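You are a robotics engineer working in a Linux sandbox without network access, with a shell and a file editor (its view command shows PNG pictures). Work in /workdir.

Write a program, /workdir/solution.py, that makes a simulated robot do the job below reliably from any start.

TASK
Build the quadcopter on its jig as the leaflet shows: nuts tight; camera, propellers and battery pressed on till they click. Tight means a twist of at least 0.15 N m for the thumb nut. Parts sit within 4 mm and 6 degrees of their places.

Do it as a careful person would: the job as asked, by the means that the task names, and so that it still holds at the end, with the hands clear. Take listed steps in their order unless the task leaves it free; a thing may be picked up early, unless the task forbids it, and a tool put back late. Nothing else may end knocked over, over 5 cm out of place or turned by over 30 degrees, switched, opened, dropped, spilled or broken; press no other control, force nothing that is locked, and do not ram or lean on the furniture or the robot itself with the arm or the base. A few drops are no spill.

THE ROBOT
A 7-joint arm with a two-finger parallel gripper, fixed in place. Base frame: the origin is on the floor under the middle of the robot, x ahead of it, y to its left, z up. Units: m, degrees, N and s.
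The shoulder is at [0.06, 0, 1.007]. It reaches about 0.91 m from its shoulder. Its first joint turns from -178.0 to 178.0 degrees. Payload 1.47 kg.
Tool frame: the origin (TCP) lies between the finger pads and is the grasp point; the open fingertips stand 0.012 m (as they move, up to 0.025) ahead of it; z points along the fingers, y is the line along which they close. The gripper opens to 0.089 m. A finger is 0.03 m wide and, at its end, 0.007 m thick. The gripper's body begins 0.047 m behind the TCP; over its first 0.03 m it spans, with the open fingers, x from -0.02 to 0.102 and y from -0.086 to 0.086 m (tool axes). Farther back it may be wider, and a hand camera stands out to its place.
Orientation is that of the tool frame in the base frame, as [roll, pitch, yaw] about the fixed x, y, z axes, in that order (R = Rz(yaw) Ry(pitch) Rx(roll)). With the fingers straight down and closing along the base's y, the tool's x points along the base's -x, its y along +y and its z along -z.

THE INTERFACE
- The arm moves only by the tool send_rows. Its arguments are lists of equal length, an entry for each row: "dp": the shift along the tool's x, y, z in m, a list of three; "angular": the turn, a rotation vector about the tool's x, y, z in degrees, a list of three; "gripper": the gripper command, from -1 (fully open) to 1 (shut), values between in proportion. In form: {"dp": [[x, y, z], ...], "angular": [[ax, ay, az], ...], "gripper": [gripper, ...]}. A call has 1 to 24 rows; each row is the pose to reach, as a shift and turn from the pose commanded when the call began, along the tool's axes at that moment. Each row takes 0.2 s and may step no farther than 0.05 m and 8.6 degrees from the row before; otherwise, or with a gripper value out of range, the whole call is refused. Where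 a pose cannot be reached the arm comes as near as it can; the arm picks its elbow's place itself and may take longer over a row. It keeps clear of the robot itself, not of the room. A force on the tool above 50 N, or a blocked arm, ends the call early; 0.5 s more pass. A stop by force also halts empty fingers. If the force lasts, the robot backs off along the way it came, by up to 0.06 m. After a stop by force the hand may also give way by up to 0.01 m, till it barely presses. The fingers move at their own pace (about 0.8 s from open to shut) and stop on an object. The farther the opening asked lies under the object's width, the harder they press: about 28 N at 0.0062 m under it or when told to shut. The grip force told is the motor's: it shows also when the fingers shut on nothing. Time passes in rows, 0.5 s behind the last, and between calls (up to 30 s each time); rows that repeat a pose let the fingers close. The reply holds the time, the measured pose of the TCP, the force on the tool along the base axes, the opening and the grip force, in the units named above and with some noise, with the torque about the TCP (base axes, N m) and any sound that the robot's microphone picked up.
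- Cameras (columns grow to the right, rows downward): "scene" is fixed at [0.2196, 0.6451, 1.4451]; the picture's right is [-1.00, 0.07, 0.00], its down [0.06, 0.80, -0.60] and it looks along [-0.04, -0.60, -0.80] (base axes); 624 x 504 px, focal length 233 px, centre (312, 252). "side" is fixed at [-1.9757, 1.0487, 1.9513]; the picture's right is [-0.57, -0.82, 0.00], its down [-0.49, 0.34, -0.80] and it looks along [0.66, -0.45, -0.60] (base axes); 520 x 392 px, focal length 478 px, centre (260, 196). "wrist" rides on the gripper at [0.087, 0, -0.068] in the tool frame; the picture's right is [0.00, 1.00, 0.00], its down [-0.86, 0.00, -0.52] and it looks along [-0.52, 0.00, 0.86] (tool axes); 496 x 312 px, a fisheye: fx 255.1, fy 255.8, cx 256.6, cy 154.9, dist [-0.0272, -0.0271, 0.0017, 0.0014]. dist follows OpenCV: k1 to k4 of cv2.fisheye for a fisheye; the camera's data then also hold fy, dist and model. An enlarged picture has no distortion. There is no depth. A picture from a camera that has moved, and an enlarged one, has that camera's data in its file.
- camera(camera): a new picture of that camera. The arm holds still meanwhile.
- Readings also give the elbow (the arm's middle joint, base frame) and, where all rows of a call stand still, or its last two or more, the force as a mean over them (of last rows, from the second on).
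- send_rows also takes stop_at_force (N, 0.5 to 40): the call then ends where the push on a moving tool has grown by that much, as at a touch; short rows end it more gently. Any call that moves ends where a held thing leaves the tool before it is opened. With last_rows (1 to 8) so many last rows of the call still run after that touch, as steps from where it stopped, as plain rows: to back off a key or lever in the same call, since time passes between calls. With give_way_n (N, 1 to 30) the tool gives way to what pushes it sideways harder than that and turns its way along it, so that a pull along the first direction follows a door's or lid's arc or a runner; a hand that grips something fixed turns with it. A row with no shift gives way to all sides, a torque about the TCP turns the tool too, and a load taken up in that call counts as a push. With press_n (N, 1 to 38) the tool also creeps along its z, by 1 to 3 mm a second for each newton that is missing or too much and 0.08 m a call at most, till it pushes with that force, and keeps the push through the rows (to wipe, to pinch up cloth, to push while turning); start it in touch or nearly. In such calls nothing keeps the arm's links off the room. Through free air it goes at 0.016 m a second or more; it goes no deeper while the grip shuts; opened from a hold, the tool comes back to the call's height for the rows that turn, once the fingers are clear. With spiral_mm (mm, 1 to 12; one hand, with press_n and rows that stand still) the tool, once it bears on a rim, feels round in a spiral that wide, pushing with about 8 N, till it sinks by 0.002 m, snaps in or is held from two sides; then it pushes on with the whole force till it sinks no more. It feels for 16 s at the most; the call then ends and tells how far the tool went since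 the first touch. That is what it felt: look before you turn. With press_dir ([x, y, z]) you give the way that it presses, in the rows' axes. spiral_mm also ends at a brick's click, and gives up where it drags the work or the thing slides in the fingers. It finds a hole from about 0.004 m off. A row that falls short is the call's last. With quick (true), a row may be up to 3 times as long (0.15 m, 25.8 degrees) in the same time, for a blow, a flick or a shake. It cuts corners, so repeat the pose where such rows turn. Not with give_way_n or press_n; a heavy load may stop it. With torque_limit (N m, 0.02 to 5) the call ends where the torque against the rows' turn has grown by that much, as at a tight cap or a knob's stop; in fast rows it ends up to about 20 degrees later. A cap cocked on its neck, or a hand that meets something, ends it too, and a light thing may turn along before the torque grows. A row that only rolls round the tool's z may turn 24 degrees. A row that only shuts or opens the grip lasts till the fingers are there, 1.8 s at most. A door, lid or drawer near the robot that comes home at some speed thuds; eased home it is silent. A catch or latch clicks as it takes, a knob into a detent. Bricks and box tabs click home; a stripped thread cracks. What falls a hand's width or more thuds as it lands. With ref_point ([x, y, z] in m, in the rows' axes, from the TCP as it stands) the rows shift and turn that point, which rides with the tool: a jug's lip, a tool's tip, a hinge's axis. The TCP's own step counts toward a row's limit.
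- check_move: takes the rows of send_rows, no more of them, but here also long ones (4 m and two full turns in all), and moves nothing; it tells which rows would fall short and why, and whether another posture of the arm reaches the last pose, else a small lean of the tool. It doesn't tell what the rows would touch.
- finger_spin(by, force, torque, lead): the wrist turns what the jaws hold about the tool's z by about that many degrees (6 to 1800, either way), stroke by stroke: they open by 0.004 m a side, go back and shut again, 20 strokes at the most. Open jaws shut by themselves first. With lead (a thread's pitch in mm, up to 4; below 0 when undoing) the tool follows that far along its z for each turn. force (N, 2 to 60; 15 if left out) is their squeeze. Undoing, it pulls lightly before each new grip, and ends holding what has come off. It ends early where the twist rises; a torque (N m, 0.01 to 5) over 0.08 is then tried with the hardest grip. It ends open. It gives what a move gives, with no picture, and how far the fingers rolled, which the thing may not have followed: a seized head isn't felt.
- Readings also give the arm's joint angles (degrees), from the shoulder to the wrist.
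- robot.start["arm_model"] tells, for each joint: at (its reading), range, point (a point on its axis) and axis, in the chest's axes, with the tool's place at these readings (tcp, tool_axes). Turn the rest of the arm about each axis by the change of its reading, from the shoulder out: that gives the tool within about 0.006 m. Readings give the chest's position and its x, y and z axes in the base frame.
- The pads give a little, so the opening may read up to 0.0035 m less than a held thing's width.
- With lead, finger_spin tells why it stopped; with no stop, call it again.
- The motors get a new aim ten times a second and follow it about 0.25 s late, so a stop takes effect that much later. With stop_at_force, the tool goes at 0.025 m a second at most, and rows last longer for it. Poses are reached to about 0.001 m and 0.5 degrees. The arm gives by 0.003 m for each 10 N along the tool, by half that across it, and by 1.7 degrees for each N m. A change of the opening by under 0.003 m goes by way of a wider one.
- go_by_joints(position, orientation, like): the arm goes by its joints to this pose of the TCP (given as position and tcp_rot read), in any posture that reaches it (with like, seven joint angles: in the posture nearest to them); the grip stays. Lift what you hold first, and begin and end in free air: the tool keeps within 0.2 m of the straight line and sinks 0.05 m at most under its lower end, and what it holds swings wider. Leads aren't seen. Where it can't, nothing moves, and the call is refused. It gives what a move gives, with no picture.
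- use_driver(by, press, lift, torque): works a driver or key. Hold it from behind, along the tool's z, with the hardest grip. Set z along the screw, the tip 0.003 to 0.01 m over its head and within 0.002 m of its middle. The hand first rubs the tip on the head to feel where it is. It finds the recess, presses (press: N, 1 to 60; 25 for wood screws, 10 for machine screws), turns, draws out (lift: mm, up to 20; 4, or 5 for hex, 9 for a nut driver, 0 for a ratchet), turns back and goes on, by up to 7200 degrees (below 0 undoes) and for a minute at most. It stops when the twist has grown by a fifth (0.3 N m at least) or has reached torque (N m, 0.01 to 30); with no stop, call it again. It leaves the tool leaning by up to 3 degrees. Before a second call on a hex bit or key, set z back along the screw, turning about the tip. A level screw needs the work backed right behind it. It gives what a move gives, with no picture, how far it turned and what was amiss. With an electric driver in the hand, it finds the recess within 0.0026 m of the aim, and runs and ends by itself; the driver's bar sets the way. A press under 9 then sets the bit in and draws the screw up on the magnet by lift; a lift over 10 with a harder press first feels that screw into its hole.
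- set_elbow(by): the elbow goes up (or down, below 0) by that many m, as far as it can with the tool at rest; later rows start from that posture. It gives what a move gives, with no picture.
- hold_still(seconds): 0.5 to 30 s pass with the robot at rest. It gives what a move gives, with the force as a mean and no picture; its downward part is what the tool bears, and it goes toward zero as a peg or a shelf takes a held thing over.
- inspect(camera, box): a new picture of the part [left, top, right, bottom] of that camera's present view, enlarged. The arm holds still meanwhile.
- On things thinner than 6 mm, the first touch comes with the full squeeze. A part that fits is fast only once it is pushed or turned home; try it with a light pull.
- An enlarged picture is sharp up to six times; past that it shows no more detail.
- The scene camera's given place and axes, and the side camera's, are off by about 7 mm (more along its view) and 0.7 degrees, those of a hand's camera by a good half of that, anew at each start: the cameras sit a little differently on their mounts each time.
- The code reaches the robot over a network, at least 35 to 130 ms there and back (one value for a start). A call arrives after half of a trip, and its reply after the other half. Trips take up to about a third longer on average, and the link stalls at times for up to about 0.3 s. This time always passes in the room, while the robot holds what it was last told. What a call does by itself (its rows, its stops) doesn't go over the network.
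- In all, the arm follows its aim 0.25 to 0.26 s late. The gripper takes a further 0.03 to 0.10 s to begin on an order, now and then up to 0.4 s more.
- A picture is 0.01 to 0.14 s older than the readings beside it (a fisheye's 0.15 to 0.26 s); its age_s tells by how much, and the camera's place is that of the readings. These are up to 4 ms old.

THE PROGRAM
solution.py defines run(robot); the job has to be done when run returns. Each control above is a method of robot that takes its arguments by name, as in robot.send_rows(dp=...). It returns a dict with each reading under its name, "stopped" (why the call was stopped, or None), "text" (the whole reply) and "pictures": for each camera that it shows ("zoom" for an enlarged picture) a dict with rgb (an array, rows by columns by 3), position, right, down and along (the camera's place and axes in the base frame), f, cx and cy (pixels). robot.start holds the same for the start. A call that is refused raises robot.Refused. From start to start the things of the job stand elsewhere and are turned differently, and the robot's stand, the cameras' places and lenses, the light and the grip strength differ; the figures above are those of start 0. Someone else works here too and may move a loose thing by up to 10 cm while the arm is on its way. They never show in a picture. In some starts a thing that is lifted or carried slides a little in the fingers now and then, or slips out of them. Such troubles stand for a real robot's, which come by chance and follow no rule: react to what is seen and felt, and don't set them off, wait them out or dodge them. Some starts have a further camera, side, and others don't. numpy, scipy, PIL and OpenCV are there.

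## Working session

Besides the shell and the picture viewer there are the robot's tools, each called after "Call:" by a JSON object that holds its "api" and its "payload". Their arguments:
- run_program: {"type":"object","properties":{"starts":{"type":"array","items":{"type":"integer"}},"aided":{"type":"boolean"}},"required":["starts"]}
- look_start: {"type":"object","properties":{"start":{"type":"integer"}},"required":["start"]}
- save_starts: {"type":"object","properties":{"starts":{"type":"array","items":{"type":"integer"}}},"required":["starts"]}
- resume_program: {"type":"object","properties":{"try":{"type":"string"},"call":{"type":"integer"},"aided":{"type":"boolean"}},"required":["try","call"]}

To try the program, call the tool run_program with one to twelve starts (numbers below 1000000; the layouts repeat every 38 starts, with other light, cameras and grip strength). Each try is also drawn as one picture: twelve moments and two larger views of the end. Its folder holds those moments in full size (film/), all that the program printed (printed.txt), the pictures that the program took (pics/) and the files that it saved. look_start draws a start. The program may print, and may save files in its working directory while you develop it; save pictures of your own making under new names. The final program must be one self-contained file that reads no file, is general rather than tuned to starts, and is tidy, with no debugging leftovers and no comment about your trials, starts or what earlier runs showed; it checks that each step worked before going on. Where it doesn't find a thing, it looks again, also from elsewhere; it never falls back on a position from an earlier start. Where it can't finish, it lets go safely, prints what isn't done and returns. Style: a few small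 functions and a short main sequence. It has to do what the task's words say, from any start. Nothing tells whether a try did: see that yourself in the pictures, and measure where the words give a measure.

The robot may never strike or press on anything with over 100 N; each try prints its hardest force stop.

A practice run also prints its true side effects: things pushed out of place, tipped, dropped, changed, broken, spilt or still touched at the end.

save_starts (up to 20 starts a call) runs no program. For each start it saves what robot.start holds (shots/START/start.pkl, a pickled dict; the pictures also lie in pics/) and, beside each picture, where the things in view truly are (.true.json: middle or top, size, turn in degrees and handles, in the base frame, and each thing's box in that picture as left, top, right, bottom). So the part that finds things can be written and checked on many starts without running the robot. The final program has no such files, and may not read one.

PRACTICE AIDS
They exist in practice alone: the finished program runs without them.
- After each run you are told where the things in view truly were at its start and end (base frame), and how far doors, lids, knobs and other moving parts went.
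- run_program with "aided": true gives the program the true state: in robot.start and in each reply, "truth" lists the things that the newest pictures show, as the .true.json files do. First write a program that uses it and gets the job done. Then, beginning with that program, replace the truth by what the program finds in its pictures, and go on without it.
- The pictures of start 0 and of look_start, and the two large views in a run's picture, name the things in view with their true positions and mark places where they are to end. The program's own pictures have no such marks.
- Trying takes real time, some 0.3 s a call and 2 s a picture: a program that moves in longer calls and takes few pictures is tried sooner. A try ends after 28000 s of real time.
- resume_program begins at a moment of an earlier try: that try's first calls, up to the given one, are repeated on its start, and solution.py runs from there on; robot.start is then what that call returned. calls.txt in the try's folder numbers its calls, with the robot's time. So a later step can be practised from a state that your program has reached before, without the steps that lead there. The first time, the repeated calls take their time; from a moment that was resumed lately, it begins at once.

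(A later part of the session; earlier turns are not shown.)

```bash
cd /workdir; cat src/h_job.py
```

```text
# ---------------------------------------------------------------- the job

class Job:
    """The leaflet's steps, and the clearing up that they need."""

    def __init__(self, robot):
        self.arm = Arm(robot)
        self.eyes = Eyes(self.arm)
        self.hands = Hands(self.arm, self.eyes)
        self.built, self.shaken = {}, False

    @property
    def scene(self):
        return self.eyes.scene

    def seat(self, step):
        """Where the step's part belongs, going by the part that carries it."""
        frame = self.scene.jig.T @ ON_JIG
        if step.host is None:
            return frame
        host, back = self.built[step.host], inv(STEPS[step.host].seat)
        return min(host.T @ host.kind.twins @ back, key=lambda T: angle_between(T, frame)) @ step.seat

    def park(self, thing, views, waiting=()):
        """Stand a loose part on a free place, or first one that keeps the fingers from it. If they cannot take it, or keep
        missing it, shove it. Tell whether any of that could be done."""
        def park_first(others):
            return any(self.park(*self.eyes.find(other.kind, other), (*waiting, thing))
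                       for other in others if other and other not in waiting and len(waiting) < 3)

        scene = self.scene
        if park_first([scene.lying_on(thing)]):
            return True
        grip = parking_grip(thing, scene)
        if not grip and park_first(other for other in scene.neighbours(thing) if parking_grip(thing, scene, other)):
            return True
        shove = best_shove(thing, scene) if not grip or len(thing.misses) > 2 else None
        if shove:
            self.hands.shove(thing, *shove)
        elif grip:
            self.hands.pick(thing, grip, views)
            self.hands.set_down(grip.goal)
        return bool(shove or grip) or park_first(scene.neighbours(thing, 70)[:2])

    def move_aside(self, thing, views):
        """Park a part; if that works, it does not count as a try at it."""
        if not self.park(thing, views):
            raise Trouble(f"the fingers cannot get at the {thing.kind.name}")
        thing.tries -= 1

    def clear_jig(self, step):
        """Park the parts that lie in the way, but for one that this step can take straight from there."""
        for _ in range(12):
            things = sorted((t for t in self.scene.in_the_way() if t.tries < 3), key=lambda t: (t.kind is step.kind, t.tries))
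            if not things or (len(things) == 1 and things[0].kind is step.kind):
                return
            thing, views = self.eyes.find(things[0].kind, things[0])
            if thing in self.scene.in_the_way():
                thing.tries += 1
                self.move_aside(thing, views)

    def make_room(self, thing):
        """After repeated failures with a part, look for what may have been overlooked, and park what crowds it."""
        self.eyes.take_stock()
        for other in self.scene.neighbours(thing, 25)[:1]:
            self.park(*self.eyes.find(other.kind, other))

    def check_seat(self, thing, goal):
        """Whether the part is seen to sit in its seat, at a first look or at a second and more searching one."""
        if self.scene.seated(thing, self.eyes.two_looks(thing.middle, thing.shape.radius + 15)):
            return True
        return self.eyes.study(thing) and thing.kind.apart(thing.T, goal) < 2 and abs(thing.T - goal)[2, 3] < 1.8

    def check_frame(self):
        """Measure the bottom plate and the arms anew while they lie open; what has left its seat counts as loose again."""
        for number in sorted(self.built) if len(self.built) <= FRAME else ():
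            thing = self.built[number]
            thing.loose = True
            if 0 in self.built and self.check_seat(thing, self.seat(STEPS[number])):
                thing.loose = False
            else:
                del self.built[number]
        self.shaken = False

    def put_in(self, thing, goal, step):
        """Put the part that is held into its seat, make it fast if the step asks for that, and check the result."""
        self.arm.clicked, self.shaken = False, True
        if step.fix == "screw":
            goal = turned(goal, wound_back(goal @ inv(self.hands.held)))
        self.hands.insert(goal, step)
        if step.fix == "screw":
            self.hands.run_down(goal)
        elif step.fix == "click":
            self.hands.press_home(goal, self.built[0].T @ step.seat)
        else:
            self.hands.let_go()
        thing.T = goal
        self.scene.things.append(thing)
        if not (self.arm.clicked if step.fix == "click" else self.check_seat(thing, goal)):
            if step.fix == "screw":
                self.hands.run_up(goal)
            raise Trouble(f"the {thing.kind.name} is not in its seat")
        thing.loose = self.shaken = False

    def fit(self, step):
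        """Bring the step's part to its seat and return it, or only make it easier to get at."""
        if step.kind in PROPELLERS.values():
            motor = self.built[step.host]
            self.scene.seated(motor, self.eyes.two_looks(carry(motor.T, (-10, 0, 15)), 45), 7)
        thing, views = self.eyes.find(step.kind)
        goals = self.seat(step) @ step.kind.twins
        thing.tries += 1
        if thing.tries % 3 == 0:
            return self.make_room(thing)
        grip = best_grip(thing, goals, np.zeros(len(goals)), self.scene.room(thing), step)
        if self.scene.lying_on(thing) or not grip or (grip.merit < 0.2 and not thing.parked) or len(thing.misses) > 1:
            return self.move_aside(thing, views)
        self.hands.pick(thing, grip, views)
        self.put_in(thing, grip.goal, step)
        return thing

    def recover(self):
        """After a mishap, put down what is still held, look for what was dropped, and check what may have been moved."""
        if self.hands.thing:
            self.hands.set_down()
        if self.hands.dropped:
            thing, self.hands.dropped = self.hands.dropped, None
            self.eyes.trace(thing)
        if self.shaken:
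            self.check_frame()

    def advance(self):
        """Have one go at the first step that is not done, and tell whether it is done now."""
        self.recover()
        number = min(set(range(len(STEPS))) - set(self.built))
        self.clear_jig(STEPS[number])
        thing = self.fit(STEPS[number])
        if thing:
            self.built[number], self.shaken = thing, len(self.built) + 1 == FRAME
        return bool(thing)

    def build(self, count):
        """Work through the leaflet till this many parts are fitted, and tell whether they are."""
        for _ in range(count + 10):
            if len(self.built) < count and not self.keep_trying(self.advance, 30):
                break
        return len(self.built) == count

    def tighten_nuts(self):
        """Tighten the nuts by turns, so that the stack stays level, till one is found still tight or each has had two goes."""
        seats = [thing.T for thing in self.built.values() if thing.kind is NUT]
        for turn in range(1, 5):
            if self.hands.tighten(seats[turn % 2]) and turn > 2:
                break
        return True

    def keep_trying(self, action, count):
        """Repeat the action till it tells that it has worked, this many times or for half an hour at the most."""
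        deadline = self.arm.reply["time_s"] + 1800
        for _ in range(count):
            try:
                if action():
                    return True
            except (Trouble, ValueError, self.arm.robot.Refused) as trouble:
                print(trouble)
            if self.arm.reply["time_s"] > deadline:
                break
        return False

    def withdraw(self):
        """Lower whatever is still held till it touches, let go, and take the hand clear."""
        if self.hands.thing:
            self.hands.feel_to(shifted(self.arm.T, -150 * UP), 3)
            self.hands.let_go()
        self.arm.line(shifted(self.arm.T, 90 * UP), rest=2)
        return True


def run(robot):
    job = Job(robot)
    stacked = job.keep_trying(job.eyes.survey, 3) and job.build(STACK)
    tight = stacked and job.keep_trying(job.tighten_nuts, 3)
    if stacked:
        job.build(len(STEPS))
    job.keep_trying(job.withdraw, 2)
    undone = [step.kind.name for number, step in enumerate(STEPS) if number not in job.built]
    if undone or not tight:
        print("not done:", ", ".join(undone + ["tightening the nuts"] * (not tight)))
```

```bash
cd /workdir; cat src/g_hands.py
```

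```text
# ---------------------------------------------------------------- looking

def viewpoints(point, far, centred):
    """Tool poses from which the hand camera sees the point from this far, and its lines of sight."""
    offsets = [(0, -3)] if centred else itertools.product((-17, 0, 17), (-14, -3))
    heading, pitch, right, down = np.array([(h, p, *o) for o in offsets for h in ALL_ROUND for p in range(-20, 46, 8)], float).T
    tools = pointing_down(heading) @ pose(turn=np.outer(pitch, (0, 1, 0)))
    rays = unit(np.column_stack([np.tan(np.radians(right)), np.tan(np.radians(down)), np.ones(len(right))]))
    cameras = tools @ HAND_CAMERA
    rays = np.einsum("nij,nj->ni", cameras[:, :3, :3], rays)
    return shifted(tools, point - rays * far - cameras[:, :3, 3]), rays


def angle_to(rays, way):
    return np.degrees(np.arccos(np.clip(rays @ way, -1, 1)))


class Eyes:
    """The hand camera, and the scene that it has found."""

    def __init__(self, arm):
        self.arm, self.scene, self.gains = arm, None, None

    def snap(self, point, half, holding=False):
        """A view of what lies within half of the point, from where the hand is."""
        camera = self.arm.T @ self.arm.mount
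        picture = self.arm.picture(point + half * np.array([[a, b, 0] for a, b in CORNERS]) @ camera[:3, :3].T)
        view = View(picture, camera, white_balance(picture) if self.gains is None else self.gains)
        view.in_front = [(finger_solids(self.arm.opening), self.arm.T)]
        if not holding:
            view.hidden |= view.mask(*view.in_front[0])
        return view

    def look(self, point, half, far, slant=0, beside=None, roll=None, centred=False):
        """Go where the point is seen at this slant, or from beside another view, and take a view."""
        room = self.scene.room()
        tools, rays = viewpoints(point, far, centred)
        fine, stretch, rolls = posture(tools)
        cost = (np.abs(rolls - (posture(self.arm.T)[2] if roll is None else roll)) / 6 + np.abs(angle_to(rays, -UP) - slant)
                + np.linalg.norm((tools - self.arm.T)[:, :3, 3], axis=1) / 45 + np.maximum(stretch - 600, 0) / 10
                + np.maximum(240 - stretch, 0) / 4)
        if beside:
            cost += 2 * np.abs(angle_to(rays, unit(point - beside.eye)) - 35)
        usable = np.flatnonzero(fine & (np.abs(rolls) < 165))
        usable = usable[room.wide.gap(tools[usable], np.vstack([BODY_POINTS, finger_points(FULL_OPEN)])) > 12]
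        for k in usable[np.argsort(cost[usable])][:8]:
            if self.arm.route(tools[k], room, opening=FULL_OPEN):
                self.arm.travel(tools[k], room, opening=FULL_OPEN)
                return self.snap(point, half)
        return None

    def two_looks(self, point, half):
        far = max(185, 1.9 * half)
        first = self.look(point, half, far, 10) or self.look(point, half, 1.5 * far, 20)
        return list(filter(None, [first, first and self.look(point, half, far, 30, beside=first)]))

    def overview(self):
        """Find the jig from the fixed camera, go over it, and return its pose and a wide view of the bench."""
        for attempt in range(6):
            picture = self.arm.robot.camera(camera="scene")["pictures"]["scene"]
            jig, score = find_jig(View(picture, camera_pose(picture), white_balance(picture)))
            if score < 0.5:
                jig, score = find_jig(self.snap(carry(self.arm.T @ HAND_CAMERA, (0, 0, 400)), 600))
            if score > 0.5:
                tools, rays = viewpoints(jig[:3, 3], 480, True)
                fine, _, rolls = posture(tools)
                self.arm.unfold(tools[np.argmin(angle_to(rays, -UP) + np.abs(rolls) / 6 + 999 * ~fine)])
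                wide = self.snap(jig[:3, 3], 700)
                jig, score = find_jig(wide)
                if score > 0.5:
                    self.gains = wide.gains
                    return jig, wide
            inward = (SHOULDER - self.arm.T[:3, 3]) * [0.15, 0.15, 0] * (attempt < 2)
            self.arm.line(shifted(self.arm.T, inward))
            self.arm.line(shifted(pointing_down(bearing(self.arm.T[:3, 3]) + 50 * attempt - 130), self.arm.T[:3, 3]), rest=2)
        raise Trouble("the jig was not found")

    def calibrate(self, wide):
        """Fit the jig and the camera's place on the hand to views from all round, and return them."""
        jig = self.scene.jig
        views = [self.look(jig.middle, 115, far, slant, roll=roll, centred=True) for roll, slant, far in
                 ((0, 5, 300), (-70, 42, 200), (-140, 12, 190), (-140, 48, 250), (-60, 5, 180), (0, 48, 210),
                  (60, 5, 180), (140, 48, 250), (140, 12, 190), (70, 42, 200))]
        views = list(filter(None, views))
        before = views[0].T.copy()
        jig.T, _ = refine(JIG.shape, jig.T, views, LEVEL, reaches=(30, 22, 16))
        jig.T, found = refine(JIG.shape, jig.T, views, LEVEL, reaches=(16, 12, 10, 7, 5, 4, 3, 3, 2, 2, 2), mount=5)
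        if found < 0.3:
            raise Trouble("the jig could not be measured")
        correction = inv(before) @ views[0].T
        self.arm.mount, wide.T[:] = self.arm.mount @ correction, wide.T @ correction
        return views

    def tiles(self, scatter=0):
        """Views that cover the bench around the jig."""
        spots = [carry(self.scene.jig.T, RANDOM.normal((x, y * way, 0), (scatter, scatter, 0)))
                 for x, way in ((140, 1), (-30, -1), (-215, 1)) for y in range(-360, 361, 180)]
        return list(filter(None, [self.look(spot, 160, 330, centred=True) for spot in spots
                                  if self.scene.clear.under(spot) < self.scene.table + 50]))

    def survey(self):
        """Find the jig, the cards, the surroundings and the loose parts."""
        jig, wide = self.overview()
        self.scene = Scene(jig, [wide])
        views, jig = self.calibrate(wide)[:1], self.scene.jig.T
        wides = [wide, *filter(None, [self.look(carry(jig, (60, 230 * side, 0)), 480, 430, centred=True) for side in SIGNS])]
        self.scene = Scene(jig, wides)
        views += self.tiles()
        self.scene = Scene(jig, wides + views)
        self.scene.update(views)
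        self.scene.chart(wides + views)
        self.scene.forget_clutter()
        return True

    def take_stock(self):
        """Find anew the cards, which may have shifted, and the parts that have not been handled yet, first on the jig:
        one may have been taken for another."""
        close, wide = self.two_looks(self.scene.jig.middle, 130), self.tiles(20)
        cards = find_cards(wide, self.scene.jig.T)
        self.scene.things = [t for t in self.scene.things if (not t.loose or t.tries or t.parked)
                             and t.kind not in [card.kind for card in cards]] + cards
        self.scene.update(close, bars=[CLEAR_FIT])
        self.scene.update(wide)

    def study(self, thing):
        """Measure the thing and its neighbours from close by; the views, or None if it is not there."""
        for _ in range(3):
            middle = thing.middle
            views = self.two_looks(middle, thing.shape.radius + 42)
            self.scene.update(views, afresh=thing)
            if thing not in self.scene.things:
                return None
            if np.linalg.norm(thing.middle - middle) < 25:
                return views
        return None

    def find(self, kind, thing=None):
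        """A loose part of this kind, freshly measured, and the views of it; looks round for it if need be."""
        for attempt in range(5):
            if thing not in self.scene.things:
                thing = min(self.scene.loose(kind), key=self.scene.burden, default=None)
            if thing:
                views = self.study(thing)
                if views:
                    return thing, views
                self.scene.update(self.two_looks(thing.middle, 150 + 10 * attempt))
            else:
                self.scene.update(self.tiles(35))
        raise Trouble(f"no {kind.name} was found")

    def trace(self, thing):
        """Look for a dropped part along the way from the hand back to where it was picked up."""
        here = self.arm.T[:3, 3]
        for x, y, _ in np.linspace(here, thing.middle, int(np.linalg.norm(here - thing.middle) / 140) + 2):
            if self.scene.missing(thing.kind):
                self.scene.update(self.two_looks(np.array([x, y, self.scene.table + 10]), 125))


# ---------------------------------------------------------------- handling

STROKE = 150  # the wrist turns a nut between minus and plus this angle
RUN_DOWN = 1800  # the turn that takes a nut from the start of its thread to just over the top plate
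TIGHT = 0.24  # N m, with a margin for the noise of the readings
SLIP_LEVER = 0.0097  # m: the pads slip round a nut at a twist of a little over their squeeze times this
ROUND_NUT = 34


def squared(faces):
    """The frame of two faces, in the tool's, once the pads have pressed them flat against themselves."""
    axis = np.cross(faces[:3, 1] * np.sign(faces[1, 1]), (0, 1, 0))
    return pose(faces[:3, 3], unit(axis) * math.degrees(math.asin(np.linalg.norm(axis)))) @ shifted(faces, -faces[:3, 3])


def wound_back(tool):
    """The turn about the upright that leaves the wrist a whole stroke to go from this tool pose."""
    return 5 * np.argmin(np.abs(posture(turned(tool, np.arange(0, 360, 5)))[2] + STROKE))


def nut_grip(seat, heading):
    """The tool's pose round a nut that is at its seat, or a few threads over it."""
    return shifted(pointing_down(heading), carry(seat, (0, 0, 6.8 + tip_reach(24))))


class Hands:
    """Picks parts up and puts them down, by eye and by touch."""

    def __init__(self, arm, eyes):
        self.arm, self.eyes = arm, eyes
        self.thing = self.grip = self.held = self.width = self.picked_at = self.dropped = None

    @property
    def scene(self):
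        return self.eyes.scene

    @property
    def part(self):
        """The pose of the part that is held."""
        return self.arm.T @ self.held

    def height_over(self, goal):
        """How high the spot where the part is held stands over its place at the goal."""
        return (carry(self.part, self.grip.frame[:3, 3]) - carry(goal, self.grip.frame[:3, 3]))[2]

    def feel_to(self, tool, force=4.0, step=1.6):
        """Go slowly to the tool pose or to a touch, and tell how much of the way is left."""
        self.arm.line(tool, step=step, stop_at_force=force)
        return (inv(self.arm.T) @ tool)[2, 3] / max(-tool[2, 2], 0.5)

    def pick(self, thing, grip, views):
        arm, scene = self.arm, self.scene
        arm.travel(thing.T @ grip.G @ at(z=-32), scene.room(), opening=grip.faces.width + 2 * PLAY)
        if not scene.confirm(thing, views, self.eyes.snap(thing.middle, thing.shape.radius + 15)):
            raise Trouble(f"the {thing.kind.name} has moved")
        tool = thing.T @ grip.G
        thing.misses.append(thing.T @ grip.frame)
        arm.creep(tool @ at(z=-14), 2, stop_at_force=5)
        if self.feel_to(tool @ at(z=0.8), 3) > 3.2:
            arm.line(arm.T @ at(z=-30))
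            raise Trouble(f"the fingers met something at the {thing.kind.name}")
        arm.fingers(0)
        faces = inv(grip.G) @ grip.frame
        if not -4.5 < arm.opening - grip.faces.width < 2.5 + abs(faces[1, 2]) * min(grip.faces.height, 16):
            self.let_go(grip.faces.width)
            raise Trouble(f"the {thing.kind.name} was not caught")
        faces = shifted(faces, (inv(arm.T) @ thing.T @ grip.frame - faces)[:3, 3] * [1, 0, 1])
        self.thing, self.grip, self.width, self.picked_at, thing.misses = thing, grip, arm.opening, arm.T, []
        self.held = (squared(faces) if grip.faces.height > 7 else faces) @ inv(grip.frame)
        scene.things.remove(thing)
        arm.line(shifted(arm.T, 12 * UP), step=4)

    def let_go(self, width=0):
        self.arm.relax()
        self.arm.fingers(max(width, self.arm.opening) + 2 * PLAY)
        self.arm.line(self.arm.T @ at(z=-14), step=5)
        self.arm.line(shifted(self.arm.T, 18 * UP), rest=1)
        self.thing = None

    def check_hold(self):
        if self.thing and self.arm.opening < max(self.width - max(2.5, 0.2 * self.width), 1):
            self.dropped, self.thing = self.thing, None
            raise Trouble(f"the {self.dropped.kind.name} slipped out of the fingers")

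    def measure_held(self):
        """Measure how the part sits between the fingers, where it may have slid or swivelled, and tell how far it slid."""
        shape, expected, spot = self.thing.shape, self.part, self.grip.faces.middle
        view = self.eyes.snap(carry(expected, shape.middle), shape.radius + 14, holding=True)
        pads = carry(expected, spot)
        sight = unit(pads - view.eye)
        fit = functools.partial(refine, shape, views=[view], pivot=from_axes(
            np.cross(self.arm.T[:3, 1], sight), self.arm.T[:3, 1], sight, pads))
        T, found = fit(expected, spread=(0.5, 0.3, 0.2, 1, 1.5, 0.7), reaches=(7, 5, 3, 2))
        starts = [shifted(expected, -down * UP) for down in (0, 4, 8)]
        if self.grip.faces.length < 10 and len(self.thing.kind.twins) < 3:
            starts += [expected @ at(*spot, yaw) @ inv(at(*spot)) for yaw in (-24, -16, -8, 8, 16, 24)]
        fits = [fit(start, spread=(5, 0.6, 1, 6, 8, 4), reaches=(24, 16, 10, 7, 5, 3, 2)) for start in starts]
        slid, best = max(fits, key=lambda f: f[1] - 0.015 * np.linalg.norm(carry(f[0], spot) - pads))
        seen = np.linalg.norm(view.project(shape.skin, slid) - view.project(shape.skin, T), axis=1).mean()
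        if best > found + 0.08 and seen / view.f * np.linalg.norm(pads - view.eye) > 0.6:
            T = slid
        self.held = inv(self.arm.T) @ T
        return np.linalg.norm(carry(T, spot) - pads)

    def bring(self, goal, above):
        """Carry the part to stand still this far over its goal, and tell how far it slid on the way."""
        load = carry(self.held, self.thing.shape.skin)
        try:
            self.arm.travel(shifted(goal, above * UP) @ inv(self.held), self.scene.room(), load)
        finally:
            self.check_hold()
        return self.measure_held()

    def place_for_held(self):
        """The best parking place that the part can be taken to as it is held, or else the place that it came from."""
        self.thing.T, room = self.part, self.scene.room()
        for ways in ways_to_lie(self.thing):
            goals, costs = parking_places(self.thing, self.scene, ways, 150)
            tools = goals @ inv(self.held)
            gaps = hand_gap(room, tools, round(self.width))
            costs = costs + ease(tools) + np.where(gaps > -5, np.maximum(-gaps, 0) / 3, np.inf)
            if np.isfinite(costs).any():
                return goals[np.argmin(costs)]
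        back = self.picked_at @ self.held
        return shifted(back, max(-room.near.gap(back, self.thing.shape.skin), 0) * UP)

    def set_down(self, goal=None):
        """Put the part down on a free place, or on another if it meets something there."""
        thing = self.thing
        for attempt in range(3):
            goal = self.place_for_held() if attempt or goal is None else goal
            if self.bring(goal, 14) > 2.5:
                goal = self.place_for_held()
                self.bring(goal, 14)
            tool = goal @ inv(self.held)
            self.feel_to(shifted(tool, -3 * UP), 2.5)
            if self.height_over(goal) < 3.5 - min(hand_gap(self.scene.room(), tool, round(self.width)), 0):
                break
            self.scene.avoid(carry(goal, thing.shape.skin))
        thing.T, thing.parked = goal, thing.parked + 1
        self.let_go()
        self.scene.things.append(thing)

    def shove(self, thing, start, way):
        """Push a part along with the shut fingers."""
        arm = self.arm
        arm.travel(shifted(start, 28 * UP), self.scene.room(), opening=1)
        arm.line(shifted(start, 7 * UP), step=4, stop_at_force=3)
        if self.feel_to(shifted(start, -3.5 * UP), 3, 0.8) < 5.8:
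            arm.line(shifted(arm.T, UP))
            arm.line(shifted(arm.T, way), step=4, stop_at_force=6)
            thing.T = shifted(thing.T, 0.6 * (arm.T - start)[:3, 3] * [1, 1, 0])
        thing.misses = thing.misses[-2:]
        arm.line(shifted(arm.T, 30 * UP - 0.1 * way), step=5)

    def rub(self, radius):
        """Slide the part round in a spiral under a light push, so that it drops past the edge that it has caught on."""
        arm, t = self.arm, np.linspace(0, 1, 23)[1:]
        arm.line(shifted(arm.aim, -1.4 * UP))
        way = radius * np.minimum(0.25 + 0.85 * t, 8 * (1 - t)) * np.exp(2j * np.pi * (3 * t + RANDOM.random()))
        poses = turned(arm.aim, 0.7 * RANDOM.choice(SIGNS) * np.sin(4 * np.pi * t))
        arm.follow(shifted(poses, np.column_stack([way.real, way.imag, 0 * t])), stop_at_force=5)
        arm.relax()

    def lower(self, goal, step):
        """Let the part down its guides by touch, and tell whether it has got to its seat."""
        radius = 1.6
        for _ in range(8):
            left = self.height_over(goal) - (self.grip.drop or -1.5)
            if left > 0:
                self.feel_to(shifted(self.arm.aim, -left * UP), 3, 0.6)
            self.check_hold()
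            height = self.height_over(goal)
            if height <= max(step.snug, self.grip.drop + 2):
                return np.linalg.norm((self.part @ self.grip.frame - goal @ self.grip.frame)[:2, 3]) < 3.5
            if radius > 3.2:
                break
            on_top = height > step.guided - 2
            self.rub(radius if on_top else 1.6)
            radius += 0.7 * on_top
        return False

    def insert(self, goal, step):
        """Take the part into its seat; it stays in the fingers."""
        arm, name = self.arm, step.kind.name
        slid = self.bring(goal, step.guided + 7)
        for _ in range(2):
            if slid > (1.5 if step.kind.shape.radius < 20 else 5):
                raise Trouble(f"the {name} slid in the fingers")
            tool = goal @ inv(self.held)
            arm.line(shifted(tool, (step.guided + 7) * UP), rest=1, stop_at_force=4)
            arm.creep(shifted(tool, (step.guided + 2) * UP), stop_at_force=4)
            if self.lower(goal, step):
                return
            arm.relax()
            arm.line(shifted(arm.aim, (step.guided + 7 - self.height_over(goal)) * UP), step=2, rest=2)
            slid = self.measure_held()
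        raise Trouble(f"the {name} does not go into its seat")

    def press_home(self, goal, place):
        """Press the part on till it clicks, and take it to its place if what carries it has swung aside within its play.
        If it does not click between the fingers, press on it with their shut tips."""
        arm, top = self.arm, carry(goal, (0, 0, self.thing.shape.high[2] + tip_reach(0)))
        for radius, force in (0, 9), (0, 14), (2.2, 12):
            if radius and not arm.clicked:
                self.rub(radius)
            if not arm.clicked:
                self.feel_to(shifted(arm.T, -(4 + force / 3) * UP), force)
        if arm.clicked and distance(goal, place) > 2.5:
            arm.relax()
            arm.line(shifted(arm.aim, (place - goal)[:3, 3] * [1, 1, 0]), step=1, stop_at_force=6)
        self.let_go()
        for force in 10, 17, 25:
            if not arm.clicked:
                tool = shifted(pointing_down(bearing(arm.T[:3, 0])), top)
                arm.fingers(0)
                arm.line(shifted(tool, 7 * UP), step=5, stop_at_force=4)
                self.feel_to(shifted(tool, -(3 + force / 3) * UP), force, 1)
                arm.line(shifted(tool, 15 * UP), step=4)

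    def go_to_nut(self, seat):
        tool = nut_grip(seat, wound_back(nut_grip(seat, 0)))
        self.arm.travel(shifted(tool, 22 * UP), self.scene.room(), opening=ROUND_NUT)
        if self.feel_to(tool, step=2.5) > 3:
            self.arm.line(shifted(tool, 30 * UP))
            raise Trouble("the fingers met something at a nut")

    def take_nut(self, seat, wrist):
        """Let go of the nut, turn the wrist to this angle, and take the nut again."""
        arm = self.arm
        arm.fingers(ROUND_NUT)
        arm.roll(wrist - arm.wrist, 23)
        arm.line(nut_grip(seat, bearing(arm.T[:3, 0])), step=3, rest=1)
        arm.fingers(0)

    def turn_nut(self, by, step, twist):
        """Turn the nut on under a light push, by this much or up to this twist, and tell how far it went."""
        arm, wrist = self.arm, self.arm.wrist
        arm.line(shifted(arm.aim, -np.clip(1.2 - arm.force[2] / 3.3, 0, 1.5) * UP))
        return arm.wrist - wrist if arm.roll(by, step, torque_limit=twist) else by

    def run_down(self, seat):
        """Run the nut that is held down its post, till it stands just over the top plate, and let go."""
        left = RUN_DOWN
        for stroke in range(9):
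            if left > 30:
                if stroke:
                    self.take_nut(seat, -STROKE)
                left -= self.turn_nut(min(STROKE - self.arm.wrist, left), 23, 0.2)
        self.let_go()

    def run_up(self, seat):
        """Unscrew a nut till it lies loose on its post."""
        self.go_to_nut(seat)
        for _ in range(9):
            self.take_nut(seat, STROKE)
            self.arm.roll(-STROKE - self.arm.wrist, 23)
        self.let_go()

    def tighten(self, seat):
        """Turn a nut on till it resists right after a fresh grip, and tell whether it was that tight already."""
        arm = self.arm
        self.go_to_nut(seat)
        for stroke in range(10):
            self.take_nut(seat, -STROKE)
            twist = max(min(TIGHT, arm.squeeze * SLIP_LEVER) - 0.005 * stroke, 0.18)
            if self.turn_nut(min(STROKE - arm.wrist, 300), 13, twist) < 55:
                self.let_go()
                return stroke == 0
        self.let_go()
        raise Trouble("a nut does not get tight")
```

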